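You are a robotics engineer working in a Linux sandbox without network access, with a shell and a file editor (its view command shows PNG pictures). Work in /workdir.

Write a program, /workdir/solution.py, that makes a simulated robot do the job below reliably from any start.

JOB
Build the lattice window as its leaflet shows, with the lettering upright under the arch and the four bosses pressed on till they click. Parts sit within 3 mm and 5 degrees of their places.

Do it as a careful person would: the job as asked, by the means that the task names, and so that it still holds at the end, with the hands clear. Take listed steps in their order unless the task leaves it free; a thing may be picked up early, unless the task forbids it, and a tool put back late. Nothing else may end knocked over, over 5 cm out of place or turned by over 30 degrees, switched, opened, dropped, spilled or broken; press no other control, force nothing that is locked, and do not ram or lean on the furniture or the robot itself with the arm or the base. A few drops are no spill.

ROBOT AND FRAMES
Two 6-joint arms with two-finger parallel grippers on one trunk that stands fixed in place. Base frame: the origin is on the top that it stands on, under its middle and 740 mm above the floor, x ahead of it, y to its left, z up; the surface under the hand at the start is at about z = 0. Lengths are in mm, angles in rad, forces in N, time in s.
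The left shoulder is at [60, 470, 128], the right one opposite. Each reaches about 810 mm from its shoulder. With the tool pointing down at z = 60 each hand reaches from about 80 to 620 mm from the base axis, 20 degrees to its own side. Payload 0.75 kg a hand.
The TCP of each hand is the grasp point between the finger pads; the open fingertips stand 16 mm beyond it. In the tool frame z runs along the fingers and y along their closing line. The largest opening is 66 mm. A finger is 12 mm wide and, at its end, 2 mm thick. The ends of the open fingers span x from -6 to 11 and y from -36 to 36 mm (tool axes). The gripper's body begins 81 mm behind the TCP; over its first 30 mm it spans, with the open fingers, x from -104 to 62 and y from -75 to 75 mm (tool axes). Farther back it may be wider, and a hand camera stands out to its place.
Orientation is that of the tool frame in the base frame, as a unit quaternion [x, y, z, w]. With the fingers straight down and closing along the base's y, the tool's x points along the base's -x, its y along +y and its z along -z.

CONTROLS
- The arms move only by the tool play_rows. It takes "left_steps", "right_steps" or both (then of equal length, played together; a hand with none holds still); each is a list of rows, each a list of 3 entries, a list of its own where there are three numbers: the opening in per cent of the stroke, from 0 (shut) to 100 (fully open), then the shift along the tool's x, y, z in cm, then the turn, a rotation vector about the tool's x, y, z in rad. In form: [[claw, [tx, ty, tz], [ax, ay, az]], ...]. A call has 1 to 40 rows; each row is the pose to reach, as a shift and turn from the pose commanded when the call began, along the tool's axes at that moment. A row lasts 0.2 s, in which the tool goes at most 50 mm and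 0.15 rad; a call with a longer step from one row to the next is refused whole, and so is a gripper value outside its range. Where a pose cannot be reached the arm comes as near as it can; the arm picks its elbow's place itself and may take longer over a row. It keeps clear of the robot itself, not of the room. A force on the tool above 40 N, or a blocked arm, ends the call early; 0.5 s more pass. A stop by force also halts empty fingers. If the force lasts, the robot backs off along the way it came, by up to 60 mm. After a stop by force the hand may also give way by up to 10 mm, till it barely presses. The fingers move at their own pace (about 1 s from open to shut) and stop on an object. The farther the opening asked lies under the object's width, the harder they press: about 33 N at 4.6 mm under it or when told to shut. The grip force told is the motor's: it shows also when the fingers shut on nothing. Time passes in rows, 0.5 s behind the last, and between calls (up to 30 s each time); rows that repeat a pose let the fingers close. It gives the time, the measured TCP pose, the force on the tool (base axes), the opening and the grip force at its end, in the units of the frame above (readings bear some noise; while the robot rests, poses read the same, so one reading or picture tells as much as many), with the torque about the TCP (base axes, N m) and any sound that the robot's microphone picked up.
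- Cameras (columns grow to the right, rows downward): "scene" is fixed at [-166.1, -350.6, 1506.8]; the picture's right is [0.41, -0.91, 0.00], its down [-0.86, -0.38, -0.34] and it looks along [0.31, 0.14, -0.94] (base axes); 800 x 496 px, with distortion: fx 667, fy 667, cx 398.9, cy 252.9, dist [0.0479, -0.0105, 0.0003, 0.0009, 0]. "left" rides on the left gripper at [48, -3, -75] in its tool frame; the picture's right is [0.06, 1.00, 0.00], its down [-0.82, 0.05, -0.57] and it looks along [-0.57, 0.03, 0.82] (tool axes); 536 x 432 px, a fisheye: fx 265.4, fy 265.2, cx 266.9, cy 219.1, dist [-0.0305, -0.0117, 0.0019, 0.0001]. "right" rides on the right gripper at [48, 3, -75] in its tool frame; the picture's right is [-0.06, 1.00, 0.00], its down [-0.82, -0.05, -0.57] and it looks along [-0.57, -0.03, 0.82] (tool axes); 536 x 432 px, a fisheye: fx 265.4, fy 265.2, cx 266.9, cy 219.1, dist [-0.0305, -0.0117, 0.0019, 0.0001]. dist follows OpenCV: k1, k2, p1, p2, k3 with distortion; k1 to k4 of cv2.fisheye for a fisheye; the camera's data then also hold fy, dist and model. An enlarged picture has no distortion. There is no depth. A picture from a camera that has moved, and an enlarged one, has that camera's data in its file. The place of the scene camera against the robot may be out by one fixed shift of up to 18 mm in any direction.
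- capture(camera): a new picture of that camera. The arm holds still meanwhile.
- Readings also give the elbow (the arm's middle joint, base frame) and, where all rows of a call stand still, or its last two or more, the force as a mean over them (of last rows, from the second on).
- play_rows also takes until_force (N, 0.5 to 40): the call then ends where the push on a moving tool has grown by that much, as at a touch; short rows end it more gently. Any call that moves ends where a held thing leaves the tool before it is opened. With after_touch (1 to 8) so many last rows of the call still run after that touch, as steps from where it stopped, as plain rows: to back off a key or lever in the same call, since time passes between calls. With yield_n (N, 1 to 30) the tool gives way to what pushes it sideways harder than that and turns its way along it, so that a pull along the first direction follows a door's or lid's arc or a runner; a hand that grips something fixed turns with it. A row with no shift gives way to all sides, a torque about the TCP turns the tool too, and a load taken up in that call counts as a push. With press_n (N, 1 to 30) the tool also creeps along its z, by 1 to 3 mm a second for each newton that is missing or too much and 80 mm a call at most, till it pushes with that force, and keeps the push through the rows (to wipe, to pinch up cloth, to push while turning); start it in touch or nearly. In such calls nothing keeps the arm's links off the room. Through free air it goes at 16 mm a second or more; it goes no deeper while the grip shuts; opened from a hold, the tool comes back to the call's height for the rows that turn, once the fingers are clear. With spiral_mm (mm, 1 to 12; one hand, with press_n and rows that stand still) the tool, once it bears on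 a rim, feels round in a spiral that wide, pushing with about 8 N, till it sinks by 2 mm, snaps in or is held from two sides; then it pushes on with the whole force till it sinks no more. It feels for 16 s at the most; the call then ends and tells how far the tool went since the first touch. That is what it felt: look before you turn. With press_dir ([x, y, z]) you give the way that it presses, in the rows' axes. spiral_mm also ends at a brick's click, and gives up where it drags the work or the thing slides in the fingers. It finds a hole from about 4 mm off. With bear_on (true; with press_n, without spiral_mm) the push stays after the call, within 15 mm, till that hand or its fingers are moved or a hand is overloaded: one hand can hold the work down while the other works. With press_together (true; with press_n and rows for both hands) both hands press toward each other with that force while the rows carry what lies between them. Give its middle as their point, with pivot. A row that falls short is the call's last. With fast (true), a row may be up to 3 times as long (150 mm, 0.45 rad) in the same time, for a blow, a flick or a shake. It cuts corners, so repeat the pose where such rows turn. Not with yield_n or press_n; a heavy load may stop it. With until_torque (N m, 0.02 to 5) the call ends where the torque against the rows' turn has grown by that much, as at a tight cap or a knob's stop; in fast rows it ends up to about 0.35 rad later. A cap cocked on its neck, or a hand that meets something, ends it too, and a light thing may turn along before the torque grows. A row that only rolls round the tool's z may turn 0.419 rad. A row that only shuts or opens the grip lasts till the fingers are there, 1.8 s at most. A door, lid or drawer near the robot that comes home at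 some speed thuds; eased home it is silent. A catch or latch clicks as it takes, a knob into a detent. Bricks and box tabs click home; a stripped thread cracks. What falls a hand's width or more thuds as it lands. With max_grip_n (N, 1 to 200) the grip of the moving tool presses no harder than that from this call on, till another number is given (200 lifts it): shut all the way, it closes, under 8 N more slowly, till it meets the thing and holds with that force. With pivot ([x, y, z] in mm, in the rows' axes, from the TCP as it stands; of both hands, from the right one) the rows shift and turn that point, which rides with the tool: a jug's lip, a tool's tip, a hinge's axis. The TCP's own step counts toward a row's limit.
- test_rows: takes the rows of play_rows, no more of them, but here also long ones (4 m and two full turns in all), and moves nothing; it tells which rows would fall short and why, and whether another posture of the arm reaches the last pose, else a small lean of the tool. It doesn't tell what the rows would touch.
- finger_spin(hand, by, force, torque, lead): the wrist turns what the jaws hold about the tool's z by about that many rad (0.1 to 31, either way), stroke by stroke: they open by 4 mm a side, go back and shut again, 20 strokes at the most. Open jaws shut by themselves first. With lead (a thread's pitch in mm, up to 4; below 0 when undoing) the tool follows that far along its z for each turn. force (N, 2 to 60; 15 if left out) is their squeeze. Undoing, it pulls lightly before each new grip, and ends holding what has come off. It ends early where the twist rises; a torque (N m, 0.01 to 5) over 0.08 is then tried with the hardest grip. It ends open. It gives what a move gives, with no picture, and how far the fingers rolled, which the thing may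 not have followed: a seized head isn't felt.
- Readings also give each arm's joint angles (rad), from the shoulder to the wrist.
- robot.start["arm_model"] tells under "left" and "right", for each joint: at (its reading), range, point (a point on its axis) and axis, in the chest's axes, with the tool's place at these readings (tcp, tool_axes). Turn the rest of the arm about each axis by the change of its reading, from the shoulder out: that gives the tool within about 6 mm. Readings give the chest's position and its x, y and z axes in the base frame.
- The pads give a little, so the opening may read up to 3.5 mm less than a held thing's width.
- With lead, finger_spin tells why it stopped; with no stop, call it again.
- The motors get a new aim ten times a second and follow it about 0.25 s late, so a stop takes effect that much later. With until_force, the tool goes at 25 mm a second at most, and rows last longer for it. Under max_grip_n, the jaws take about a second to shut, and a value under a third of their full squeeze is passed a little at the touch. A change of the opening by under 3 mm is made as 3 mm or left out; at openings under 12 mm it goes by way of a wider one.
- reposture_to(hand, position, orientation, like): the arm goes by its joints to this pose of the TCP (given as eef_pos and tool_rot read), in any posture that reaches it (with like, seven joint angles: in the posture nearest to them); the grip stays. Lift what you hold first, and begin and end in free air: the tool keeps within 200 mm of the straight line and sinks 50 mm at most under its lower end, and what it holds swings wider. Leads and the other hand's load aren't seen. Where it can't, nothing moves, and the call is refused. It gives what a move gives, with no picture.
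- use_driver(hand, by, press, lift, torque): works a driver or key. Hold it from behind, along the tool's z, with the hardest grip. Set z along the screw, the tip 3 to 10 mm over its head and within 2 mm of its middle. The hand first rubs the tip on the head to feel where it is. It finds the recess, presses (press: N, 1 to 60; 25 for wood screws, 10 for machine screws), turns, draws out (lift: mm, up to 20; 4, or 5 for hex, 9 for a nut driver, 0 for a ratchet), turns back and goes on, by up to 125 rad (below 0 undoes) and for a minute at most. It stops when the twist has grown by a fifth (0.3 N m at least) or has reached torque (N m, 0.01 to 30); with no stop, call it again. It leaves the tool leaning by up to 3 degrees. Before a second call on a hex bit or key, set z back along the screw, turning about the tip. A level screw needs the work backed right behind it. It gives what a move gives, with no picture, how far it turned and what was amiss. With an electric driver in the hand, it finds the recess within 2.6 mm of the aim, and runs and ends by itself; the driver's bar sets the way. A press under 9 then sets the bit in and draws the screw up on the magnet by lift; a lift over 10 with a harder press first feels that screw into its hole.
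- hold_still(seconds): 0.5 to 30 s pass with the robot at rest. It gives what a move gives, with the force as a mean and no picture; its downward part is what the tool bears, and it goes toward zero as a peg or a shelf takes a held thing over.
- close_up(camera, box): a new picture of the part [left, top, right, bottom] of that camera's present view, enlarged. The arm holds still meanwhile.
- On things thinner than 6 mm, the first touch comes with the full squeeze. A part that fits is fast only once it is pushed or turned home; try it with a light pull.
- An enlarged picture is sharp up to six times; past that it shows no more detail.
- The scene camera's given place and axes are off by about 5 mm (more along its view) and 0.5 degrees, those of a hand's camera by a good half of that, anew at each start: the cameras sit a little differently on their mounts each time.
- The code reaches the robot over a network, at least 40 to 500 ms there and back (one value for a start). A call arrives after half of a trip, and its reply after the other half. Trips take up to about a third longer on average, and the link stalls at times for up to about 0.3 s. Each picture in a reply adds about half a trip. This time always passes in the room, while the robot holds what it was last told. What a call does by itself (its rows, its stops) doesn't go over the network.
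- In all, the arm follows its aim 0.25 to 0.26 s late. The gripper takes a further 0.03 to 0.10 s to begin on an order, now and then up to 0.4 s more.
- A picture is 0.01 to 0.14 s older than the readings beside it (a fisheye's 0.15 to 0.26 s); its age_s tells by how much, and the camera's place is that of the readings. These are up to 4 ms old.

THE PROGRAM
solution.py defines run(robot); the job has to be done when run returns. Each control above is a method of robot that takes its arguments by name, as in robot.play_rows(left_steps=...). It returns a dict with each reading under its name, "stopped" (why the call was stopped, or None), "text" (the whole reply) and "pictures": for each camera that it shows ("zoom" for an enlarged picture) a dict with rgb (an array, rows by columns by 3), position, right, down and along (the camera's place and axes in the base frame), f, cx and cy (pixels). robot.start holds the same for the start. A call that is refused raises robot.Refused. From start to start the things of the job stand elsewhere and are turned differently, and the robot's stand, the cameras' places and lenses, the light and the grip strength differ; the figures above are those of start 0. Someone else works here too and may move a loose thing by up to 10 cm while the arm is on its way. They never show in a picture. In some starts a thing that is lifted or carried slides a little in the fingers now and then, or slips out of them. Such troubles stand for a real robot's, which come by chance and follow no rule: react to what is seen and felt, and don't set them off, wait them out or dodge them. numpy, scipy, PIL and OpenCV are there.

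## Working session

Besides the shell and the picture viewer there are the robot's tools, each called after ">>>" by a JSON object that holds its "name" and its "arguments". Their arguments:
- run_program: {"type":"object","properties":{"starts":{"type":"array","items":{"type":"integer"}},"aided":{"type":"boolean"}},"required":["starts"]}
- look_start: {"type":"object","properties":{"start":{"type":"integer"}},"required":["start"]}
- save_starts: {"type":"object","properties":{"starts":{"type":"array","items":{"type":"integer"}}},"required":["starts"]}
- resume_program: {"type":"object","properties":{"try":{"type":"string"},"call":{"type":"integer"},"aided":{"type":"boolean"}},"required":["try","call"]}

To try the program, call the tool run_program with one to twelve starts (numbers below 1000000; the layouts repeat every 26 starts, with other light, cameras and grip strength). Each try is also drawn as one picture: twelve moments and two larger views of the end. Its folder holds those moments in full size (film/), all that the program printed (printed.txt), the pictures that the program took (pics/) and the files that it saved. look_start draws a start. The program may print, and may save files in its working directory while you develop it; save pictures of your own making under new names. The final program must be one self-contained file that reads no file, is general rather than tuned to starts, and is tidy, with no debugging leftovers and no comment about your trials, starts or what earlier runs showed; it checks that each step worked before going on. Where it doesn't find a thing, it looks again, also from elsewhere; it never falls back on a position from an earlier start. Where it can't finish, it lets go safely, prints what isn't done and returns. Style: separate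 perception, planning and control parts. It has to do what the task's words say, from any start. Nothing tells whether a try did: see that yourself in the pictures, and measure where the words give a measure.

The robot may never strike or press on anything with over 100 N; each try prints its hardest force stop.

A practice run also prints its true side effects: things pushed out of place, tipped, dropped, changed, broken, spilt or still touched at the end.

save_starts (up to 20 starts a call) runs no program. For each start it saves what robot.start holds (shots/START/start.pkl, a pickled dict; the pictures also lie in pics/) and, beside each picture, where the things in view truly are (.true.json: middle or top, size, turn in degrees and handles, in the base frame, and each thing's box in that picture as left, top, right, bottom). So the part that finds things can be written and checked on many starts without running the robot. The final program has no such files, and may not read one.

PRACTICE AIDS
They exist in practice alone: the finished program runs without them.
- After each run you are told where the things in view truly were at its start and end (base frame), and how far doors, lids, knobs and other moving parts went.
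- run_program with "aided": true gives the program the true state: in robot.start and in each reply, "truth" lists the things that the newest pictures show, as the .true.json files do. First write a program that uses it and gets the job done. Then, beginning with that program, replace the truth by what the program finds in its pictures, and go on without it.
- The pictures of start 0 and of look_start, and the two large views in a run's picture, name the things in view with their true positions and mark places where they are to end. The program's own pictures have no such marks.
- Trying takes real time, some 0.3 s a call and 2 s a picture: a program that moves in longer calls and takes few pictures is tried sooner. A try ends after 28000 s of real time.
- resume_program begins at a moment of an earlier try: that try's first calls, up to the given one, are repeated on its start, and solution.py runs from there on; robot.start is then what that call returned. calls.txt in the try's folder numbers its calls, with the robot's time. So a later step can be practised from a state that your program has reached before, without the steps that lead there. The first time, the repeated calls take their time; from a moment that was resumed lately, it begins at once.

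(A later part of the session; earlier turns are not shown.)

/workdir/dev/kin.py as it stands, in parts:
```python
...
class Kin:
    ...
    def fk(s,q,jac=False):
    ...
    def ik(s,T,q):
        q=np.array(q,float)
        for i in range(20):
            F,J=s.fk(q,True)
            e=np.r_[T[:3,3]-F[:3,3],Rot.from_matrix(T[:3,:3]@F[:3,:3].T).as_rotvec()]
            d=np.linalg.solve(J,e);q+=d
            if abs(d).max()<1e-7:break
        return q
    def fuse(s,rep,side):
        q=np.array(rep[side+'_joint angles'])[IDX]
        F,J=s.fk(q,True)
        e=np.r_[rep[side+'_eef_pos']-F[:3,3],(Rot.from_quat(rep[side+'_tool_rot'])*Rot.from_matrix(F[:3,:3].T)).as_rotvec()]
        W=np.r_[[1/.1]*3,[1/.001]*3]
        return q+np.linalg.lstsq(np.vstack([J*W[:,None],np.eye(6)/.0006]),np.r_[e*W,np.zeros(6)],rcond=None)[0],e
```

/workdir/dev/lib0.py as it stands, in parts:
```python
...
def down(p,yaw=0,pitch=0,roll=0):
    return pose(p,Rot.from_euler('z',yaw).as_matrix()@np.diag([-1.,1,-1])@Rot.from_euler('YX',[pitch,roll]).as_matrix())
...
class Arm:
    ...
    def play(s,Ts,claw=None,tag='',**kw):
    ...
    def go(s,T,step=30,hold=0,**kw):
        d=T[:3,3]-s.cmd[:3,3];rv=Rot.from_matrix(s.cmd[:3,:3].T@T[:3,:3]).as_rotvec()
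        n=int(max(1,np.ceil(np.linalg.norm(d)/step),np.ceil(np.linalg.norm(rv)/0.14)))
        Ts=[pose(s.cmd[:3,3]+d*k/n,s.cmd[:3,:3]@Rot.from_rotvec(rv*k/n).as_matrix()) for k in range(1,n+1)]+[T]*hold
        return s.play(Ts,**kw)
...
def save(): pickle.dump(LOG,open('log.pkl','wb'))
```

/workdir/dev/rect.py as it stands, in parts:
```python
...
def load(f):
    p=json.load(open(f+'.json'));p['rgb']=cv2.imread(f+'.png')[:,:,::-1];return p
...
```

>>> {"name": "run_program", "arguments": {"starts": [1,4]}}

```text
start 1: the program ran to its end; ended at 309 s after 321 calls; force stops 0; side effects: none; picture: runs/006_start1/film.png
truly, at the start (base frame, mm): long lattice bar middle [282.0, 280.0, 8.0], turned 77.0 degrees; long lattice bar middle [81.0, 201.0, 8.0], turned -82.0 degrees; long lattice bar middle [154.0, 266.0, 8.0], turned -108.0 degrees; flowered lattice bar middle [479.0, -382.0, 8.0], turned 42.0 degrees; flowered lattice bar middle [156.0, 45.0, 8.0], turned 85.0 degrees; flowered lattice bar middle [247.0, -205.0, 8.0], turned -176.0 degrees; flowered lattice bar middle [254.0, -382.0, 8.0], turned -156.0 degrees; window jamb middle [189.0, -155.0, 8.0], turned 4.0 degrees; window jamb middle [276.0, -535.0, 8.0], turned -34.0 degrees; window sill middle [378.0, 333.0, 8.0], turned -89.0 degrees; arched lintel middle [459.0, 355.0, 8.0], turned -90.0 degrees; corner boss middle [471.0, 6.0, 8.0], turned -5.0 degrees; corner boss middle [464.0, -122.0, 8.0], turned -153.0 degrees; corner boss middle [314.0, -254.0, 8.0], turned -6.0 degrees; corner boss middle [455.0, -478.0, 8.0], turned 64.0 degrees; window frame middle [320.0, 0.0, 24.0], turned -90.0 degrees
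truly, at the end (base frame, mm): long lattice bar middle [282.0, 280.0, 8.0], turned 77.0 degrees; long lattice bar middle [81.0, 201.0, 8.0], turned -82.0 degrees; long lattice bar middle [154.0, 266.0, 8.0], turned -108.0 degrees; flowered lattice bar middle [479.0, -382.0, 8.0], turned 42.0 degrees; flowered lattice bar middle [156.0, 45.0, 8.0], turned 85.0 degrees; flowered lattice bar middle [247.0, -205.0, 8.0], turned -176.0 degrees; flowered lattice bar middle [254.0, -382.0, 8.0], turned -156.0 degrees; window jamb middle [189.0, -155.0, 8.0], turned 4.0 degrees; window jamb middle [276.0, -535.0, 8.0], turned -34.0 degrees; window sill middle [378.0, 333.0, 8.0], turned -89.0 degrees; arched lintel middle [459.0, 355.0, 8.0], turned -90.0 degrees; corner boss middle [471.0, 6.0, 8.0], turned -5.0 degrees; corner boss middle [464.0, -122.0, 8.0], turned -153.0 degrees; corner boss middle [314.0, -254.0, 8.0], turned -6.0 degrees; corner boss middle [455.0, -478.0, 8.0], turned 64.0 degrees; window frame middle [320.0, 0.0, 24.0], turned -90.0 degrees

start 4: the program ran to its end; ended at 320 s after 321 calls; force stops 0; side effects: none; picture: runs/006_start4/film.png
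truly, at the start (base frame, mm): long lattice bar middle [130.0, 274.0, 8.0], turned -102.0 degrees; long lattice bar middle [278.0, 266.0, 8.0], turned 92.0 degrees; long lattice bar middle [213.0, 239.0, 8.0], turned -89.0 degrees; flowered lattice bar middle [305.0, -190.0, 8.0], turned 0.0 degrees; flowered lattice bar middle [263.0, -241.0, 8.0], turned 9.0 degrees; flowered lattice bar middle [357.0, -298.0, 8.0], turned 1.0 degrees; flowered lattice bar middle [183.0, -339.0, 8.0], turned -7.0 degrees; window jamb middle [437.0, -415.0, 8.0], turned -23.0 degrees; window jamb middle [300.0, -550.0, 8.0], turned 163.0 degrees; window sill middle [365.0, 329.0, 8.0], turned -90.0 degrees; arched lintel middle [453.0, 293.0, 8.0], turned -93.0 degrees; corner boss middle [357.0, -156.0, 8.0], turned -5.0 degrees; corner boss middle [649.0, -302.0, 8.0], turned 158.0 degrees; corner boss middle [427.0, -166.0, 8.0], turned 88.0 degrees; corner boss middle [187.0, -121.0, 8.0], turned 111.0 degrees; window frame middle [320.0, 0.0, 24.0], turned -90.0 degrees
truly, at the end (base frame, mm): long lattice bar middle [130.0, 274.0, 8.0], turned -102.0 degrees; long lattice bar middle [278.0, 266.0, 8.0], turned 92.0 degrees; long lattice bar middle [213.0, 239.0, 8.0], turned -89.0 degrees; flowered lattice bar middle [305.0, -190.0, 8.0], turned 0.0 degrees; flowered lattice bar middle [263.0, -241.0, 8.0], turned 9.0 degrees; flowered lattice bar middle [357.0, -298.0, 8.0], turned 1.0 degrees; flowered lattice bar middle [183.0, -339.0, 8.0], turned -7.0 degrees; window jamb middle [437.0, -415.0, 8.0], turned -23.0 degrees; window jamb middle [300.0, -550.0, 8.0], turned 163.0 degrees; window sill middle [365.0, 329.0, 8.0], turned -90.0 degrees; arched lintel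 middle [453.0, 293.0, 8.0], turned -93.0 degrees; corner boss middle [357.0, -156.0, 8.0], turned -5.0 degrees; corner boss middle [649.0, -302.0, 8.0], turned 158.0 degrees; corner boss middle [427.0, -166.0, 8.0], turned 88.0 degrees; corner boss middle [187.0, -121.0, 8.0], turned 111.0 degrees; window frame middle [320.0, 0.0, 24.0], turned -90.0 degrees
```

```bash
cd /workdir && ls -la --time-style=full-iso runs/006*/log.pkl runs/006*/solution.py; python3 -c "import matplotlib" ; python3 - <<'E'
import pickle,numpy as np,sys
sys.path.insert(0,'dev')
from kin import *
np.set_printoptions(precision=1,suppress=True,linewidth=250)
for s in (1,4):
    L=pickle.load(open(f'runs/006_start{s}/log.pkl','rb'))
    st=pickle.load(open(f'shots/{s}/start.pkl','rb'))
    K=Kin(st,'right')
    for j in range(6):
        E=[e for e in L if e['tag']==f'j{j}']
        Q=np.array([K.fuse(e['rep'],'right')[0] for e in E]);C=np.array([K.ik(e['cmd'],Q[0]) for e in E])
        J=K.fk(Q[0],True)[1][:3,j]
        P=np.array([e['read'][:3,3] for e in E])
        d=(P-P[0])@J/(J@J)*1000 if j<5 else (Q[:,j]-Q[0,j])*1000
        err=(C[:,j]-Q[0,j])*1000-d
        print('j',j,'err range',err.min().round(1),err.max().round(1));print(' '.join('%.1f'%x if abs(x)>.15 else '.' for x in np.diff(d)))
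    for e in L:
        if e['tag'].startswith('dn'):
            q=K.fuse(e['rep'],'right')[0]
            print(e['tag'],e['read'][:3,3]-e['cmd'][:3,3],(K.ik(e['cmd'],q)-q)*1000)
E
```

```text
-rw-r--r-- 1 agent agent 707939 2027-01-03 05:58:03.964582970 +0000 runs/006_start1/log.pkl
-rw-r--r-- 1 agent agent   4434 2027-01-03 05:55:42.500313555 +0000 runs/006_start1/solution.py
-rw-r--r-- 1 agent agent 707409 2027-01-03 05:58:08.120582783 +0000 runs/006_start4/log.pkl
-rw-r--r-- 1 agent agent   4434 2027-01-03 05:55:43.029394276 +0000 runs/006_start4/solution.py
j 0 err range -4.6 3.2
. 0.3 . 0.8 . 2.4 . . 1.6 1.6 . 1.2 . 1.3 1.1 . . . . . . -0.7 . . -2.7 -1.3 -0.2 -0.7 -1.9 -0.8 -0.3 -1.7 . -2.3 -0.3 . . -1.6 -1.8
j 1 err range -39.8 -4.6
. . . . . -0.3 . . 0.3 . . . . . . -2.9 -1.0 . -2.8 0.4 . . . . . . . . . . . -0.4 . -0.7 . . . -1.8 .
j 2 err range 11.1 25.0
-3.6 -0.2 -1.5 . 2.2 . . 2.0 -0.8 1.3 . 1.1 2.3 0.3 . . . 1.4 0.5 . 4.3 . 1.7 -8.7 -0.2 -0.2 -3.5 . . . . . . -2.5 . -5.5 . . -1.6 . . . . -3.8 -0.3 . . -7.9 -0.3 . -0.3 -1.2 . . .
j 3 err range -2.1 12.0
. . . . . . . . -0.3 7.0 0.4 . . . . . . . 5.5 0.4 . . . . . . . . -0.3 . . . . . -0.4 0.4 -6.2 . . . . . . . . . -7.7 . -0.9 . . 0.2 . . .
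j 4 err range -5.6 6.2
. 1.9 0.4 -0.2 . 1.1 . . . 4.7 . . . . . . . 0.3 6.7 0.2 . . -5.3 . -0.4 . . . . . . -1.8 -0.4 . . -2.8 -1.1 . . . . -6.8 . . . . .
j 5 err range -6.9 7.1
. . . . . . . . . . 3.6 . . . . . . . . . . . . . . . . . . -0.4 . . . . . . . -8.2 . . . . . . . -4.0 .
dn30 [ 2.4 -0.4  4.4] [ 1.5  4.4  6.8  7.4 -5.9  3.2]
dn30 [ 1.5 -1.   2.8] [ 0.5  4.6  0.9  7.7 -3.   3.4]
dn30 [ 1.8 -0.5  3.5] [ 0.5  4.4  3.8  7.7 -4.1  1.9]
dn30 [ 2.  -0.2  3.8] [ 0.6  4.   5.4  7.5 -4.1  2. ]
dn30 [ 2.2 -0.4  4.4] [ 1.   4.5  6.7  7.6 -6.1  2.1]
dn5 [ 1.8 -0.2  3.9] [ 0.2  4.6  4.7  7.8 -3.1  1.9]
dn5 [ 1.7 -0.5  3.4] [ 0.4  4.5  3.   7.7 -3.   1.9]
dn5 [ 2.1 -0.3  4.3] [ 0.7  4.6  6.   8.  -4.7  2. ]
dn5 [ 2.  -0.3  3.7] [ 0.7  4.2  4.6  7.5 -3.1  2. ]
dn5 [2.1 0.2 4.9] [ 0.3  3.8  9.7  7.8 -6.8  1.9]
dn2 [ 1.5 -0.9  2.4] [ 0.3  4.7 -0.7  7.9 -0.9  1.9]
dn2 [2.1 0.4 4.3] [ 0.2  3.5  8.1  7.8 -4.4  1.9]
dn2 [2.1 0.2 4.2] [ 0.5  3.5  7.8  7.4 -4.7  1.9]
dn2 [ 1.7 -0.5  2.9] [ 0.3  2.9  4.5  7.9 -4.6  1.9]
dn2 [ 1.3 -1.   1.6] [ 0.2  3.6 -1.2  7.6 -1.   1.9]
j 0 err range -6.6 1.8
. . . 1.2 . 1.8 . 2.1 . 1.5 . 2.0 . . 1.8 . . . . . . . . . -2.1 -0.4 . -1.8 . -1.5 -0.4 -1.2 . -2.3 . -1.4 -0.2 -2.5 .
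j 1 err range -37.2 -4.8
. . . . . . -0.2 . . . . . . -0.2 -0.7 -2.3 . . . . . . . . . . . -5.1 -2.0 . . . . . . -5.0 -0.4 . .
j 2 err range 4.2 17.3
-3.9 . 0.6 . . 4.6 . . 0.5 3.1 0.3 . 0.3 2.0 . . . . . 1.2 . 2.4 0.2 -0.9 -0.6 . . . . -0.6 . -10.5 -1.0 . . . . -0.9 . -0.2 -3.4 -0.2 . . . . -6.0 -1.0 . -2.2 . -3.0 . . .
j 3 err range 2.0 14.8
. . . 0.2 . . . . . -0.2 10.7 . . . . . . . . 2.3 . . . . . . 0.2 . . . . -0.7 -2.2 -0.4 . . -0.4 0.4 . -2.3 0.2 . -1.8 -0.4 . -3.2 . . -3.0 . . -1.9 -0.7 . .
j 4 err range -10.3 3.5
. . . . . 6.0 . . . . . . . 2.7 . . . 3.9 0.4 . . . . -0.3 0.4 . . . . . . . -4.4 -3.7 . . . . . . -5.3 . . . . 2.1 .
j 5 err range -9.4 9.4
. . . . . . 3.4 0.5 . . . . . . . . . . 15.6 -4.1 . . . . . . . . -4.7 . . . . . . -8.8 . . . . . . . . -3.2 . .
dn30 [ 3.3 -0.   6.7] [ 2.6  7.2  9.4  7.6 -5.2 -1.8]
dn30 [3.1 0.1 6.3] [ 2.3  7.5  7.6  7.3 -3.  -1.9]
dn30 [ 2.6 -0.5  5.1] [ 2.1  7.1  4.4  7.3 -3.1 -1.9]
dn30 [ 2.7 -0.6  4.9] [ 2.3  7.6  2.7  7.3 -1.2 -1.9]
dn30 [ 3.  -0.1  4.9] [ 2.3  7.2  3.6  7.5  0.  -1.9]
dn5 [ 2.3 -0.2  4.7] [ 1.2  7.4  2.5  7.2 -0.1 -2.2]
dn5 [ 2.1 -0.6  3.4] [ 1.2  7.4 -1.8  7.5  2.6 -2.2]
dn5 [2.8 0.3 6. ] [ 1.4  7.5  6.5  7.7 -2.4 -2.1]
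dn5 [ 2.2 -0.3  3.8] [ 1.1  7.4 -0.7  7.4  2.4 -2.2]
dn5 [ 2.3 -0.5  4. ] [ 1.4  7.   0.8  7.5  0.4 -2.1]
dn2 [ 2.2 -0.3  4.6] [ 1.2  7.2  2.5  7.2 -0.8 -2.2]
dn2 [2.5 0.3 5.5] [ 1.1  7.5  4.9  7.4 -0.6 -2.2]
dn2 [ 2.1 -0.5  3.6] [ 1.1  7.3 -1.1  7.4  2.2 -2.2]
dn2 [ 2.5 -0.3  4.3] [ 1.6  7.3  1.4  7.4  0.8 -2.1]
dn2 [ 2.4 -0.3  4.4] [ 1.4  6.9  2.4  7.5 -0.2 -2.1]Traceback (most recent call last):
  File "<string>", line 1, in <module>
    import matplotlib
ModuleNotFoundError: No module named 'matplotlib'
```

```bash
cd /workdir && python3 - <<'E'
import pickle,numpy as np,sys
sys.path.insert(0,'dev')
from kin import *
np.set_printoptions(precision=1,suppress=True,linewidth=250)
s=1
L=pickle.load(open(f'runs/006_start{s}/log.pkl','rb'))
st=pickle.load(open(f'shots/{s}/start.pkl','rb'))
K=Kin(st,'right')
E=[e for e in L if e['tag'][:1]=='j']
q0=K.fuse(E[0]['rep'],'right')[0]
for i,e in enumerate(E):
    if not(52<i<62 or 74<i<116 or (i>=116 and i%8==0)):continue
    q=K.fuse(e['rep'],'right')[0];J=K.fk(q,True)[1]
    tau=J[:3].T@e['rep']['right_contact_force']/1000+J[3:].T@e['rep']['right_torque']
    print(i,e['tag'],(q-q0)*1000,(K.ik(e['cmd'],q)-q)*1000,' '.join('%.2f'%t for t in tau))
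E
```

```text
53 j1 [-5.9  0.5  3.8 -1.5  0.9  2.1] [-1.1 -6.5  5.   5.1 -4.4  1.2] 0.13 0.34 0.79 -0.04 0.66 0.00
54 j1 [-5.8  0.5  3.7 -1.4  0.8  2.1] [-1.2 -5.7  5.2  5.1 -4.2  1.2] 0.09 -0.70 -0.28 0.00 0.33 0.02
55 j1 [-5.8  0.5  3.7 -1.4  0.8  2.1] [-1.2 -4.9  5.2  5.1 -4.2  1.2] -0.01 -0.78 -0.64 -0.05 0.05 0.04
56 j1 [-6.2  0.1 -0.8 -1.6  6.3  2. ] [ -0.8 -30.3   9.7   5.3  -9.8   1.3] 0.17 2.65 2.74 0.18 0.98 0.03
57 j1 [-6.5  0.1 -2.6 -2.1  6.6  2. ] [ -0.5 -31.1  11.5   5.8 -10.1   1.3] 0.26 2.98 2.92 0.20 0.99 0.01
58 j1 [-6.5  0.1 -2.6 -2.1  6.6  2. ] [ -0.5 -31.9  11.5   5.8 -10.1   1.3] 0.05 2.77 2.94 0.14 1.13 0.04
59 j1 [-6.1  0.2 -7.8 -1.7 11.2  2. ] [ -1.  -32.8  16.7   5.4 -14.6   1.2] 0.13 3.38 3.42 0.15 1.23 0.01
60 j1 [-6.7  0.5 -7.5 -1.4  6.4  1.9] [ -0.3 -33.9  16.4   5.1  -9.8   1.4] 0.34 -0.97 -4.76 -0.00 -3.82 -0.01
61 j1 [-6.7  0.5 -7.5 -1.4  6.4  1.9] [ -0.3 -34.7  16.4   5.1  -9.8   1.4] 0.16 -0.80 -3.90 -0.03 -3.11 -0.00
75 j1 [-6.5 -5.7  2.  -1.6  0.6  1.9] [ -0.5 -39.7   6.9   5.3  -4.1   1.3] -0.37 2.14 -0.33 -0.01 -1.62 0.03
76 j1 [-6.5 -5.7  2.  -1.6  0.6  1.9] [ -0.5 -40.5   6.9   5.3  -4.1   1.3] -0.49 2.15 -0.30 -0.08 -1.61 0.00
77 j1 [-6.7 -5.7  1.9 -1.6  0.5  1.9] [ -0.3 -41.3   6.9   5.3  -4.    1.4] 0.18 2.07 -0.38 0.16 -1.65 -0.01
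78 j1 [-6.5 -5.7 -1.4 -1.9  6.   1.9] [ -0.5 -42.1  10.3   5.5  -9.5   1.3] -0.29 3.13 1.43 -0.00 -0.50 0.02
79 j1 [-6.5 -5.7 -1.4 -1.9  6.   1.9] [ -0.5 -42.9  10.3   5.5  -9.5   1.3] 0.06 2.63 0.59 0.07 -1.01 0.00
80 j2 [-6.5 -5.7 -1.4 -1.9  6.   1.9] [ -0.5 -42.9  11.1   5.5  -9.5   1.3] -0.03 2.61 0.62 0.14 -0.95 0.04
81 j2 [-7.  -9.1 -1.  -1.5  6.   1.8] [ -0.1 -39.5  11.5   5.2  -9.5   1.5] 0.32 0.92 -2.32 0.18 -2.70 0.01
82 j2 [-7.  -9.3 -1.1 -1.5  6.1  1.8] [ -0.1 -39.3  12.4   5.2  -9.6   1.5] -0.27 0.96 -2.24 -0.06 -2.62 -0.04
83 j2 [ -6.8 -10.8  -0.9  -1.6   5.8   1.8] [ -0.2 -37.8  13.    5.3  -9.2   1.4] -0.41 -0.96 -4.75 -0.06 -3.86 0.04
84 j2 [ -6.8 -10.8  -0.9  -1.6   5.8   1.8] [ -0.2 -37.8  13.8   5.3  -9.2   1.4] -0.16 -0.08 -4.36 0.07 -3.95 0.04
85 j2 [ -6.8 -13.    5.2  -1.4   2.9   1.8] [ -0.2 -35.6   8.5   5.1  -6.4   1.4] -0.09 -0.35 -4.67 0.03 -3.98 -0.03
86 j2 [ -6.8 -13.    5.2  -1.4   2.9   1.8] [ -0.2 -35.6   9.3   5.1  -6.4   1.4] -0.38 0.44 -2.74 -0.06 -2.70 0.02
87 j2 [ -6.8 -13.    5.2  -1.4   2.9   1.8] [ -0.2 -35.6  10.1   5.1  -6.4   1.4] 0.06 0.19 -3.03 0.05 -2.83 -0.02
88 j2 [ -6.8 -14.5   9.5  -1.4   0.8   1.8] [ -0.2 -34.1   6.6   5.1  -4.3   1.4] -0.08 -1.19 -5.23 0.05 -4.02 -0.00
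89 j2 [ -6.6 -15.9  10.1  -1.8   1.    1.9] [ -0.4 -32.7   6.8   5.5  -4.4   1.4] -0.14 -1.27 -5.52 -0.04 -4.27 0.01
90 j2 [ -6.8 -16.5  12.9  -1.4  -0.8   1.8] [ -0.2 -32.    4.8   5.1  -2.7   1.4] -0.47 -0.83 -5.14 -0.06 -4.15 0.02
91 j2 [ -6.8 -16.5  12.9  -1.4  -0.8   1.8] [ -0.2 -32.    5.6   5.1  -2.7   1.4] -0.51 -1.04 -5.25 -0.13 -4.14 -0.02
92 j2 [ -6.7 -17.3  16.1  -1.4  -3.9   1.9] [ -0.3 -31.3   3.2   5.1   0.5   1.4] 0.22 -1.09 -5.22 0.14 -4.04 -0.01
93 j2 [ -6.7 -18.9  19.8  -1.7  -3.2   1.9] [ -0.3 -29.7   0.3   5.4  -0.2   1.4] -0.29 1.09 -0.96 0.00 -1.68 0.01
94 j2 [ -6.8 -19.   20.1  -1.9  -2.7   1.9] [ -0.2 -29.6   0.8   5.6  -0.7   1.4] -0.36 1.93 -0.00 -0.02 -1.22 0.02
95 j2 [ -6.8 -19.   20.1  -1.9  -2.7   1.9] [ -0.2 -29.6   1.6   5.6  -0.7   1.4] -0.19 1.78 -0.46 0.06 -1.56 -0.01
96 j2 [ -6.8 -19.   20.1  -1.9  -2.7   1.9] [ -0.2 -29.6   2.4   5.6  -0.7   1.4] -0.06 1.84 -0.24 0.06 -1.42 0.00
97 j2 [ -6.8 -19.   20.1  -1.9  -2.7   1.9] [ -0.2 -29.6   3.2   5.6  -0.7   1.4] 0.16 2.14 0.04 0.18 -1.28 0.03
98 j2 [ -6.8 -19.3  21.8  -1.9  -3.1   1.9] [ -0.2 -29.3   2.3   5.6  -0.4   1.4] 0.02 -1.02 -5.03 0.12 -4.01 0.02
99 j2 [ -6.7 -18.7  21.8  -1.9  -3.4   1.9] [ -0.3 -29.9   3.1   5.6  -0.    1.4] -0.10 -1.07 -5.12 0.07 -4.05 -0.00
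100 j2 [ -6.7 -18.7  21.8  -1.9  -3.4   1.9] [ -0.3 -29.9   3.9   5.6  -0.    1.4] 0.20 -1.32 -5.22 0.15 -4.04 -0.02
101 j2 [ -6.7 -19.4  27.   -2.   -3.8   1.9] [ -0.3 -29.2  -0.5   5.6   0.3   1.4] -0.23 -0.70 -4.98 -0.00 -4.00 -0.01
102 j2 [ -6.7 -19.4  27.   -2.   -3.8   1.9] [ -0.3 -29.2   0.3   5.6   0.3   1.4] -0.42 -1.39 -5.35 -0.05 -3.99 0.04
103 j2 [ -6.9 -20.7  30.6  -1.8  -5.2   1.9] [ -0.1 -27.9  -2.5   5.5   1.8   1.4] -0.12 -0.83 -5.22 0.07 -4.15 0.02
104 j2 [ -6.6 -20.7  19.9  -1.9   0.7   1.9] [ -0.4 -27.9  -0.6   5.5  -4.1   1.3] -0.31 3.12 2.57 -0.01 0.56 -0.01
105 j2 [ -6.6 -20.9  19.9  -1.9   0.7   1.9] [ -0.4 -27.7  -1.4   5.5  -4.2   1.3] 0.25 3.29 2.85 0.22 0.71 0.01
106 j2 [ -6.6 -21.   19.9  -1.9   0.8   1.9] [ -0.4 -27.6  -2.2   5.5  -4.3   1.3] -0.30 2.68 2.35 0.02 0.58 0.00
107 j2 [ -6.9 -21.1  17.   -1.9  -0.9   1.8] [ -0.1 -27.5  -0.1   5.6  -2.5   1.4] -0.30 -0.70 -4.55 -0.06 -3.64 0.02
108 j2 [ -6.9 -21.1  17.   -1.9  -0.9   1.8] [ -0.1 -27.5  -0.9   5.6  -2.5   1.4] 0.36 -0.66 -4.27 0.19 -3.39 -0.00
109 j2 [ -6.9 -21.1  17.   -1.9  -0.9   1.8] [ -0.1 -27.5  -1.7   5.6  -2.5   1.4] 0.16 1.30 -0.60 0.13 -1.16 -0.01
110 j2 [ -6.9 -21.1  17.   -1.9  -0.9   1.8] [ -0.1 -27.5  -2.5   5.6  -2.5   1.4] 0.22 1.16 -0.71 0.25 -1.16 0.05
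111 j2 [ -6.9 -21.1  17.   -1.9  -0.9   1.8] [ -0.1 -27.5  -3.3   5.6  -2.5   1.4] -0.13 2.23 0.64 0.05 -0.63 -0.00
112 j2 [ -6.9 -21.1  17.   -1.9  -0.9   1.8] [ -0.1 -27.5  -4.1   5.6  -2.5   1.4] 0.24 2.47 1.02 0.21 -0.40 0.03
113 j2 [ -6.9 -21.1  17.   -1.9  -0.9   1.8] [ -0.1 -27.5  -4.9   5.6  -2.5   1.4] -0.28 2.54 1.02 0.01 -0.42 0.01
114 j2 [ -6.7 -21.7  15.1  -2.1  -0.7   1.9] [ -0.3 -26.9  -3.8   5.7  -2.8   1.4] 0.04 3.31 2.67 0.10 0.58 -0.02
115 j2 [ -6.6 -21.6  15.   -2.   -0.8   1.9] [ -0.4 -27.   -4.5   5.7  -2.6   1.4] -0.14 3.47 2.78 0.05 0.60 0.01
120 j2 [ -6.7 -21.2   8.   -2.2  -2.7   1.9] [ -0.3 -27.4  -1.5   5.9  -0.7   1.4] -0.24 1.09 -1.19 -0.00 -1.60 0.01
128 j2 [ -6.4 -20.9  -6.1  -1.8   3.4   1.9] [ -0.6 -27.7   6.2   5.5  -6.8   1.3] -0.18 3.17 3.07 -0.00 1.03 0.00
136 j3 [ -6.7 -20.9  -7.5   0.1   1.8   1.8] [ -0.3 -27.7   2.    4.4  -5.2   1.5] 0.01 2.00 0.69 -0.08 -0.42 -0.01
144 j3 [ -6.7 -20.7  -9.2  -0.1   1.7   1.8] [ -0.3 -27.9   3.7  11.   -5.2   1.5] 0.17 2.86 2.92 -0.03 1.13 -0.01
152 j3 [ -6.4 -21.  -13.4   6.1   2.8   4.9] [ -0.7 -27.6   7.9  11.2  -6.3  -1.7] 0.22 2.07 1.66 -0.07 0.46 -0.04
160 j3 [ -6.7 -21.  -13.4  13.1   2.7   7.1] [ -0.3 -27.6   7.9   8.9  -6.1  -3.8] 0.24 2.76 2.66 -0.03 0.91 -0.00
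168 j3 [ -6.8 -20.6 -16.9  12.9   3.    7.1] [ -0.2 -28.   11.4   2.8  -6.4  -3.8] -0.19 -0.30 -2.15 0.05 -1.71 0.04
176 j3 [ -6.4 -21.  -17.7   5.9   4.4   6.9] [ -0.6 -27.6  12.2   3.4  -7.9  -3.6] 0.18 1.04 0.86 0.17 0.21 0.02
184 j3 [ -7.1 -21.  -17.6   0.1   4.5   6.9] [  0.1 -27.5  12.1   2.8  -8.   -3.7] -0.08 0.09 -1.10 0.06 -1.17 -0.02
192 j4 [ -6.7 -21.7  -6.1  -1.9  -2.7   6.6] [ -0.3 -26.9   0.6  -0.8   0.   -3.4] 0.06 0.03 -2.05 0.14 -1.91 0.01
200 j4 [ -6.8 -21.3  -3.8  -2.   -2.3   6.6] [ -0.2 -27.3  -1.7  -0.7   6.1  -3.3] 0.26 1.78 0.18 0.21 -0.94 0.02
208 j4 [ -6.8 -21.2  -6.4 -10.3   5.9   7.4] [ -0.2 -27.4   0.9   7.6   4.2  -4.2] -0.31 0.67 -1.31 -0.04 -1.58 0.00
216 j4 [ -5.9 -20.8 -13.5 -10.9  16.6   8.6] [ -1.1 -27.8   7.9   8.1  -8.1  -5.3] -0.03 3.08 3.24 -0.13 1.23 -0.02
224 j4 [ -6.  -21.5  -7.7  -8.7   6.6   8.5] [ -1.  -27.1   2.2   6.   -4.5  -5.2] -0.06 2.69 2.85 -0.15 1.14 -0.01
232 j4 [ -6.1 -21.2 -10.3  -8.9   5.9   8.5] [ -0.9 -27.4   4.8   6.2 -10.2  -5.2] 0.19 0.03 -1.32 -0.06 -1.07 -0.05
240 j5 [ -5.8 -21.4  -6.2  -8.7  -6.1   8.6] [ -1.2 -27.2   0.7   6.   -3.8  -4.5] -0.12 0.76 -1.13 0.07 -1.35 -0.00
248 j5 [ -6.  -21.4  -6.3  -8.8  -6.1   8.5] [ -1.  -27.2   0.8   6.   -3.7   1.9] 0.36 1.90 0.40 0.22 -0.67 0.01
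256 j5 [ -6.3 -21.2  -6.1  -6.9  -8.1  12.2] [ -0.7 -27.4   0.6   4.2  -1.8   4.7] -0.10 -1.26 -4.72 -0.15 -3.59 -0.04
264 j5 [ -6.3 -21.2  -6.1  -6.9  -8.1  12.2] [ -0.7 -27.4   0.6   4.2  -1.8   3.1] 0.51 -0.72 -4.08 0.06 -3.25 -0.02
272 j5 [ -6.1 -21.4  -5.8  -8.7  -7.5  11.8] [ -0.9 -27.2   0.3   6.   -2.3  -2.9] -0.06 1.03 -0.97 0.10 -1.48 0.02
280 j5 [ -6.5 -21.4  -4.1  -6.7 -10.7   3.6] [ -0.5 -27.2  -1.4   4.    0.8  -1.1] -0.26 -0.46 -3.54 -0.17 -2.96 0.01
```

```bash
cd /workdir && python3 - <<'E'
import pickle,numpy as np,sys
for s in (1,4):
    L=pickle.load(open(f'runs/006_start{s}/log.pkl','rb'))
    E=[e for e in L if e['tag'][:1]=='j']
    for i,e in enumerate(E):
        if i<3 or 54<i<66 or i in (96,97,98,99,100):
            r=e['rep'];print(i,r['time'],r['right_eef_pos'],r['right_joint angles'],r['right_contact_force'],r['right_torque'],r['stopped'])
E
```

```text
0 8.2 [320.5, 0.1, 63.4] [1.066, 0.728, 0.0, 1.007, -0.003, 1.417, 1.061] [5.8, 11.8, 1.8] [-0.33, 0.24, 0.03] None
1 9.1 [320.5, 0.1, 63.4] [1.066, 0.728, 0.0, 1.009, -0.003, 1.417, 1.061] [6.1, 11.6, 1.6] [-0.18, 0.16, 0.03] None
2 10.0 [319.9, -0.7, 61.8] [1.066, 0.728, 0.0, 1.014, -0.003, 1.417, 1.063] [8.9, 13.7, 1.7] [-0.29, 0.26, 0.1] None
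55 55.0 [323.0, -2.3, 62.0] [1.059, 0.728, 0.0, 1.012, -0.005, 1.419, 1.063] [0.9, 1.7, 2.0] [-0.4, 0.15, -0.04] None
56 55.9 [323.2, -2.5, 63.6] [1.059, 0.728, 0.0, 1.007, -0.005, 1.424, 1.063] [-3.7, -5.8, -4.8] [0.37, -0.1, -0.03] None
57 56.7 [323.6, -2.3, 64.1] [1.059, 0.728, 0.0, 1.005, -0.005, 1.424, 1.063] [-3.8, -5.7, -5.4] [0.35, -0.1, -0.01] None
58 57.6 [323.6, -2.3, 64.1] [1.059, 0.728, 0.0, 1.005, -0.005, 1.424, 1.063] [-3.8, -6.4, -4.9] [0.34, -0.09, -0.04] None
59 58.5 [323.5, -1.8, 65.6] [1.059, 0.728, 0.0, 1.0, -0.005, 1.429, 1.063] [-4.3, -7.1, -6.1] [0.4, -0.13, -0.01] None
60 59.3 [324.2, -1.2, 65.3] [1.059, 0.728, 0.0, 1.0, -0.005, 1.424, 1.063] [9.5, 18.1, -0.1] [-0.28, 0.03, 0.01] None
61 60.1 [324.2, -1.2, 65.3] [1.059, 0.728, 0.0, 1.0, -0.005, 1.424, 1.063] [8.0, 14.8, 0.0] [-0.26, 0.05, 0.0] None
62 61.0 [324.2, -1.2, 65.3] [1.059, 0.728, 0.0, 1.0, -0.005, 1.424, 1.063] [5.5, 10.9, -2.4] [-0.02, -0.11, -0.01] None
63 61.8 [324.2, -1.2, 65.3] [1.059, 0.728, 0.0, 1.0, -0.005, 1.424, 1.063] [6.3, 10.8, -2.5] [-0.03, -0.09, -0.02] None
64 62.7 [324.2, -1.2, 65.3] [1.059, 0.728, 0.0, 1.0, -0.005, 1.424, 1.063] [5.2, 10.4, -1.9] [-0.02, -0.09, -0.01] None
65 63.5 [324.2, -1.2, 65.3] [1.059, 0.728, 0.0, 1.0, -0.005, 1.424, 1.063] [2.9, 7.3, -3.4] [0.24, -0.25, -0.02] None
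96 90.1 [322.5, -4.6, 67.7] [1.059, 0.709, 0.0, 1.028, -0.005, 1.415, 1.063] [2.5, 4.2, -4.8] [0.42, -0.14, 0.0] None
97 90.9 [322.5, -4.6, 67.7] [1.059, 0.709, 0.0, 1.028, -0.005, 1.415, 1.063] [1.9, 4.1, -5.2] [0.37, -0.09, -0.03] None
98 91.8 [322.3, -4.9, 67.3] [1.059, 0.709, 0.0, 1.03, -0.005, 1.415, 1.063] [10.3, 18.4, -0.1] [-0.12, 0.2, -0.02] None
99 92.6 [322.3, -4.8, 67.0] [1.059, 0.709, 0.0, 1.03, -0.005, 1.415, 1.063] [10.7, 18.6, 0.0] [-0.15, 0.22, 0.0] None
100 93.5 [322.3, -4.8, 67.0] [1.059, 0.709, 0.0, 1.03, -0.005, 1.415, 1.063] [10.1, 18.6, 0.4] [-0.11, 0.18, 0.02] None
0 8.1 [320.9, 0.5, 65.1] [1.066, 0.73, 0.0, 1.0, -0.007, 1.426, 1.065] [6.6, 11.7, 2.6] [-0.19, 0.17, 0.02] None
1 9.0 [320.9, 0.5, 65.1] [1.066, 0.73, 0.0, 1.0, -0.007, 1.426, 1.065] [6.1, 12.3, 2.9] [-0.2, 0.14, 0.01] None
2 9.9 [320.9, 0.5, 65.1] [1.066, 0.73, 0.0, 1.0, -0.007, 1.426, 1.065] [6.8, 10.0, 1.2] [-0.21, 0.19, -0.01] None
55 57.0 [322.3, -2.5, 62.4] [1.063, 0.73, 0.0, 1.009, -0.007, 1.424, 1.066] [-4.7, -8.0, -1.3] [-0.14, 0.0, -0.01] None
56 57.9 [323.0, -1.6, 63.5] [1.063, 0.73, 0.0, 1.005, -0.007, 1.422, 1.066] [2.8, 7.1, -3.2] [-0.28, 0.14, -0.02] None
57 58.8 [323.1, -1.5, 63.5] [1.063, 0.73, 0.0, 1.005, -0.007, 1.422, 1.066] [3.7, 7.4, -2.2] [-0.29, 0.14, -0.04] None
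58 59.6 [323.1, -1.5, 63.5] [1.063, 0.73, 0.0, 1.005, -0.007, 1.422, 1.066] [4.4, 9.1, -1.9] [-0.25, 0.08, -0.02] None
59 60.5 [323.1, -1.5, 63.5] [1.063, 0.73, 0.0, 1.005, -0.007, 1.422, 1.066] [4.5, 7.6, -2.1] [-0.26, 0.08, 0.03] None
60 61.4 [323.1, -1.5, 63.5] [1.063, 0.73, 0.0, 1.005, -0.007, 1.422, 1.066] [4.4, 8.9, -2.6] [-0.1, 0.06, -0.03] None
61 62.3 [323.1, -1.5, 63.5] [1.063, 0.73, 0.0, 1.005, -0.007, 1.422, 1.066] [4.7, 8.5, -1.9] [-0.08, 0.04, -0.01] None
62 63.2 [323.1, -1.5, 63.5] [1.063, 0.73, 0.0, 1.005, -0.007, 1.422, 1.066] [3.1, 4.8, -4.4] [0.12, -0.11, -0.01] None
63 64.1 [323.1, -1.5, 63.5] [1.063, 0.73, 0.0, 1.005, -0.007, 1.422, 1.066] [1.6, 5.4, -4.1] [0.1, -0.1, -0.05] None
64 65.0 [323.1, -1.5, 63.5] [1.063, 0.73, 0.0, 1.005, -0.007, 1.422, 1.066] [2.7, 4.6, -3.8] [0.12, -0.1, -0.02] None
65 65.9 [323.0, -1.7, 63.5] [1.063, 0.73, 0.0, 1.005, -0.007, 1.422, 1.066] [-0.1, 2.2, -6.0] [0.25, -0.17, -0.02] None
96 93.3 [321.7, -4.5, 69.6] [1.061, 0.703, 0.0, 1.03, -0.005, 1.415, 1.065] [2.0, 6.7, -3.6] [0.08, -0.12, -0.03] None
97 94.2 [321.7, -4.5, 69.6] [1.061, 0.703, 0.0, 1.03, -0.005, 1.415, 1.065] [3.1, 6.9, -3.4] [0.08, -0.11, -0.03] None
98 95.1 [321.7, -4.5, 69.6] [1.061, 0.703, 0.0, 1.03, -0.005, 1.415, 1.065] [2.8, 7.0, -2.5] [0.11, -0.11, -0.04] None
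99 96.0 [321.7, -4.5, 69.6] [1.061, 0.703, 0.0, 1.03, -0.005, 1.415, 1.065] [3.0, 5.4, -2.8] [0.05, -0.12, 0.0] None
100 96.9 [321.6, -4.7, 69.2] [1.061, 0.703, 0.0, 1.031, -0.005, 1.414, 1.065] [10.9, 19.6, 1.0] [-0.31, 0.09, 0.0] None
```

```bash
cd /workdir && python3 - <<'E'
import pickle,numpy as np,sys
sys.path.insert(0,'dev')
from kin import *
import cv2
np.set_printoptions(precision=2,suppress=True,linewidth=250)
im=np.full((1000,1500,3),255,np.uint8)
x0=0
for s,run in ((0,'005'),(1,'006')):
    L=pickle.load(open(f'runs/{run}_start{s}/log.pkl','rb'))
    st=pickle.load(open(f'shots/{s}/start.pkl','rb'))
    K=Kin(st,'right')
    E=[e for e in L if e['kind']=='move' and e['side']=='right' and e['tag'][:1] in 'aj' and e['tag']]
    T=[];D=[];Q=[]
    for e in E:
        q=K.fuse(e['rep'],'right')[0];F,J=K.fk(q,True)
        f=np.array(e['rep']['right_contact_force'])
        tau=J[:3].T@f/1000+J[3:].T@(e['rep']['right_torque']+np.cross(-0.2*F[:3,2],f))
        T.append(tau);D.append(K.ik(e['cmd'],q)-q);Q.append(q)
    T=np.array(T);D=np.array(D);Q=np.array(Q)
    for j in range(6):
        a=np.polyfit(D[:,j],T[:,j],1);print(s,j,a,np.std(T[:,j]-np.polyval(a,D[:,j])).round(3),T[:,j].min().round(2),T[:,j].max().round(2))
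        k=[100,100,185,30,50,10][j]
        y0=80+j*160
        for v,c in ((D[:,j]-D[:,j].mean(),(255,0,0)),(-(T[:,j]-T[:,j].mean())/k,(0,0,255)),(Q[:,j]-Q[:,j].mean(),(0,150,0))):
            cv2.polylines(im,[np.c_[x0+np.arange(len(v))*4,y0-v*4000].astype(np.int32)],False,c)
    x0+=len(E)*4+20
cv2.imwrite('dev/a.png',im)
E
```

```text
0 0 [-78.72  -0.12] 0.21 -0.57 0.5
0 1 [-124.24   -1.06] 0.284 -1.91 2.83
0 2 [-202.55   -0.15] 0.507 -1.77 2.23
0 3 [8.39 0.02] 0.023 0.02 0.14
0 4 [-80.02   0.  ] 0.134 -0.34 0.34
0 5 [-9.29 -0.01] 0.021 -0.05 0.09
1 0 [-100.45   -0.06] 0.274 -1.05 0.79
1 1 [-117.68   -1.11] 0.551 -0.64 4.2
1 2 [5.27 0.4 ] 0.836 -1.43 1.97
1 3 [-14.82   0.09] 0.096 -0.17 0.15
1 4 [16.39  0.06] 0.276 -0.43 0.43
1 5 [-1.68 -0.  ] 0.028 -0.1 0.08
```

View /workdir/dev/a.png

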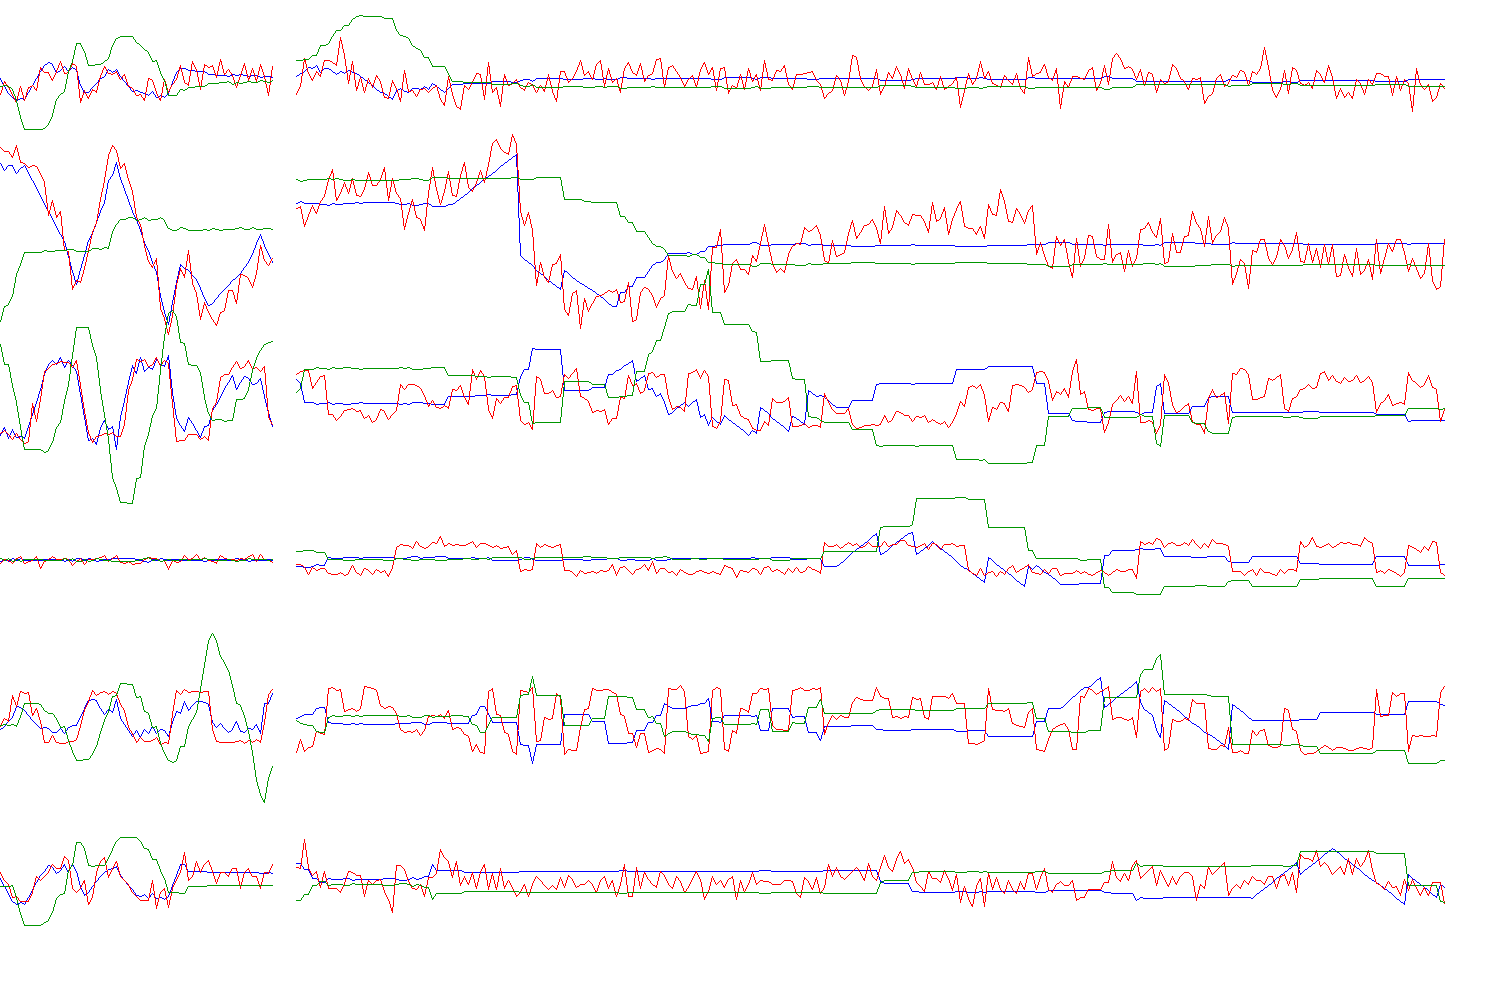

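```bash
cd /workdir && cat > dev/e3.py <<'E'
def run(robot):
    L=Arm(robot,"left");L.go(down([330,470,230]))
    R=Arm(robot,'right');K=Kin(robot.start,'right');R.cmd=K.T0.copy()
    c=np.array([320,0,0.])
    R.go(down(c+[0,0,200]));R.go(down(c+[0,0,80]),hold=2)
    q=K.ik(R.cmd,K.q0)
    rng=np.random.default_rng(0)
    H=np.array([3.5,20,9.5,5,4,5])*1e-3
    S={'a':np.array([1,1,1,1,1,1]),'b':np.array([1,1,-1,1,-1,1]),'c':np.array([1,1,-1,1,1,1])}
    P={'p1':[1,-1,0],'p2':[1.1,1.1,-1,-1,.85,.85,-.7,-.7,0],'p3':[1.5,-1.4,1.3,-1.2,1.1,-1,.9,-.8,.7,-.6,.4,0],'p4':[1,1,-1,-1,0]}
    for sn,s in S.items():
      for pn,p in P.items():
        for k in range(14):
            T=down(c+[0,0,80]+rng.uniform(-2,2,3),rng.uniform(-.015,.015))
            q=K.ik(T,q)
            R.play([K.fk(q+a*s*H) for a in p],tag='d'+sn+pn)
    save()
E
cat dev/lib0.py dev/kin.py dev/e3.py > solution.py
cat > dev/a3.py <<'E'
import pickle,numpy as np,sys,glob
from scipy.spatial.transform import Rotation as Rot
np.set_printoptions(precision=2,suppress=True,linewidth=250)
for f in sorted(glob.glob(f'runs/{sys.argv[1]}_*/log.pkl')):
    L=pickle.load(open(f,'rb'));print(f)
    for t in sorted({e['tag'] for e in L if e['tag'][:1]=='d'}):
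        D=np.array([np.r_[e['read'][:3,3]-e['cmd'][:3,3],Rot.from_matrix(e['read'][:3,:3]@e['cmd'][:3,:3].T).as_rotvec()*1000] for e in L if e['tag']==t])
        print(t,D.mean(0),D.std(0))
E
```

```text
(no output)
```

>>> {"name": "run_program", "arguments": {"starts": [1,4]}}

```text
start 1: the program ran to its end; ended at 363 s after 171 calls; force stops 0; side effects: none; picture: runs/007_start1/film.png
truly, at the start (base frame, mm): long lattice bar middle [282.0, 280.0, 8.0], turned 77.0 degrees; long lattice bar middle [81.0, 201.0, 8.0], turned -82.0 degrees; long lattice bar middle [154.0, 266.0, 8.0], turned -108.0 degrees; flowered lattice bar middle [479.0, -382.0, 8.0], turned 42.0 degrees; flowered lattice bar middle [156.0, 45.0, 8.0], turned 85.0 degrees; flowered lattice bar middle [247.0, -205.0, 8.0], turned -176.0 degrees; flowered lattice bar middle [254.0, -382.0, 8.0], turned -156.0 degrees; window jamb middle [189.0, -155.0, 8.0], turned 4.0 degrees; window jamb middle [276.0, -535.0, 8.0], turned -34.0 degrees; window sill middle [378.0, 333.0, 8.0], turned -89.0 degrees; arched lintel middle [459.0, 355.0, 8.0], turned -90.0 degrees; corner boss middle [471.0, 6.0, 8.0], turned -5.0 degrees; corner boss middle [464.0, -122.0, 8.0], turned -153.0 degrees; corner boss middle [314.0, -254.0, 8.0], turned -6.0 degrees; corner boss middle [455.0, -478.0, 8.0], turned 64.0 degrees; window frame middle [320.0, 0.0, 24.0], turned -90.0 degrees
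truly, at the end (base frame, mm): long lattice bar middle [282.0, 280.0, 8.0], turned 77.0 degrees; long lattice bar middle [81.0, 201.0, 8.0], turned -82.0 degrees; long lattice bar middle [154.0, 266.0, 8.0], turned -108.0 degrees; flowered lattice bar middle [479.0, -382.0, 8.0], turned 42.0 degrees; flowered lattice bar middle [156.0, 45.0, 8.0], turned 85.0 degrees; flowered lattice bar middle [247.0, -205.0, 8.0], turned -176.0 degrees; flowered lattice bar middle [254.0, -382.0, 8.0], turned -156.0 degrees; window jamb middle [189.0, -155.0, 8.0], turned 4.0 degrees; window jamb middle [276.0, -535.0, 8.0], turned -34.0 degrees; window sill middle [378.0, 333.0, 8.0], turned -89.0 degrees; arched lintel middle [459.0, 355.0, 8.0], turned -90.0 degrees; corner boss middle [471.0, 6.0, 8.0], turned -5.0 degrees; corner boss middle [464.0, -122.0, 8.0], turned -153.0 degrees; corner boss middle [314.0, -254.0, 8.0], turned -6.0 degrees; corner boss middle [455.0, -478.0, 8.0], turned 64.0 degrees; window frame middle [320.0, 0.0, 24.0], turned -90.0 degrees

start 4: the program ran to its end; ended at 369 s after 171 calls; force stops 0; side effects: none; picture: runs/007_start4/film.png
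truly, at the start (base frame, mm): long lattice bar middle [130.0, 274.0, 8.0], turned -102.0 degrees; long lattice bar middle [278.0, 266.0, 8.0], turned 92.0 degrees; long lattice bar middle [213.0, 239.0, 8.0], turned -89.0 degrees; flowered lattice bar middle [305.0, -190.0, 8.0], turned 0.0 degrees; flowered lattice bar middle [263.0, -241.0, 8.0], turned 9.0 degrees; flowered lattice bar middle [357.0, -298.0, 8.0], turned 1.0 degrees; flowered lattice bar middle [183.0, -339.0, 8.0], turned -7.0 degrees; window jamb middle [437.0, -415.0, 8.0], turned -23.0 degrees; window jamb middle [300.0, -550.0, 8.0], turned 163.0 degrees; window sill middle [365.0, 329.0, 8.0], turned -90.0 degrees; arched lintel middle [453.0, 293.0, 8.0], turned -93.0 degrees; corner boss middle [357.0, -156.0, 8.0], turned -5.0 degrees; corner boss middle [649.0, -302.0, 8.0], turned 158.0 degrees; corner boss middle [427.0, -166.0, 8.0], turned 88.0 degrees; corner boss middle [187.0, -121.0, 8.0], turned 111.0 degrees; window frame middle [320.0, 0.0, 24.0], turned -90.0 degrees
truly, at the end (base frame, mm): long lattice bar middle [130.0, 274.0, 8.0], turned -102.0 degrees; long lattice bar middle [278.0, 266.0, 8.0], turned 92.0 degrees; long lattice bar middle [213.0, 239.0, 8.0], turned -89.0 degrees; flowered lattice bar middle [305.0, -190.0, 8.0], turned 0.0 degrees; flowered lattice bar middle [263.0, -241.0, 8.0], turned 9.0 degrees; flowered lattice bar middle [357.0, -298.0, 8.0], turned 1.0 degrees; flowered lattice bar middle [183.0, -339.0, 8.0], turned -7.0 degrees; window jamb middle [437.0, -415.0, 8.0], turned -23.0 degrees; window jamb middle [300.0, -550.0, 8.0], turned 163.0 degrees; window sill middle [365.0, 329.0, 8.0], turned -90.0 degrees; arched lintel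 middle [453.0, 293.0, 8.0], turned -93.0 degrees; corner boss middle [357.0, -156.0, 8.0], turned -5.0 degrees; corner boss middle [649.0, -302.0, 8.0], turned 158.0 degrees; corner boss middle [427.0, -166.0, 8.0], turned 88.0 degrees; corner boss middle [187.0, -121.0, 8.0], turned 111.0 degrees; window frame middle [320.0, 0.0, 24.0], turned -90.0 degrees
```

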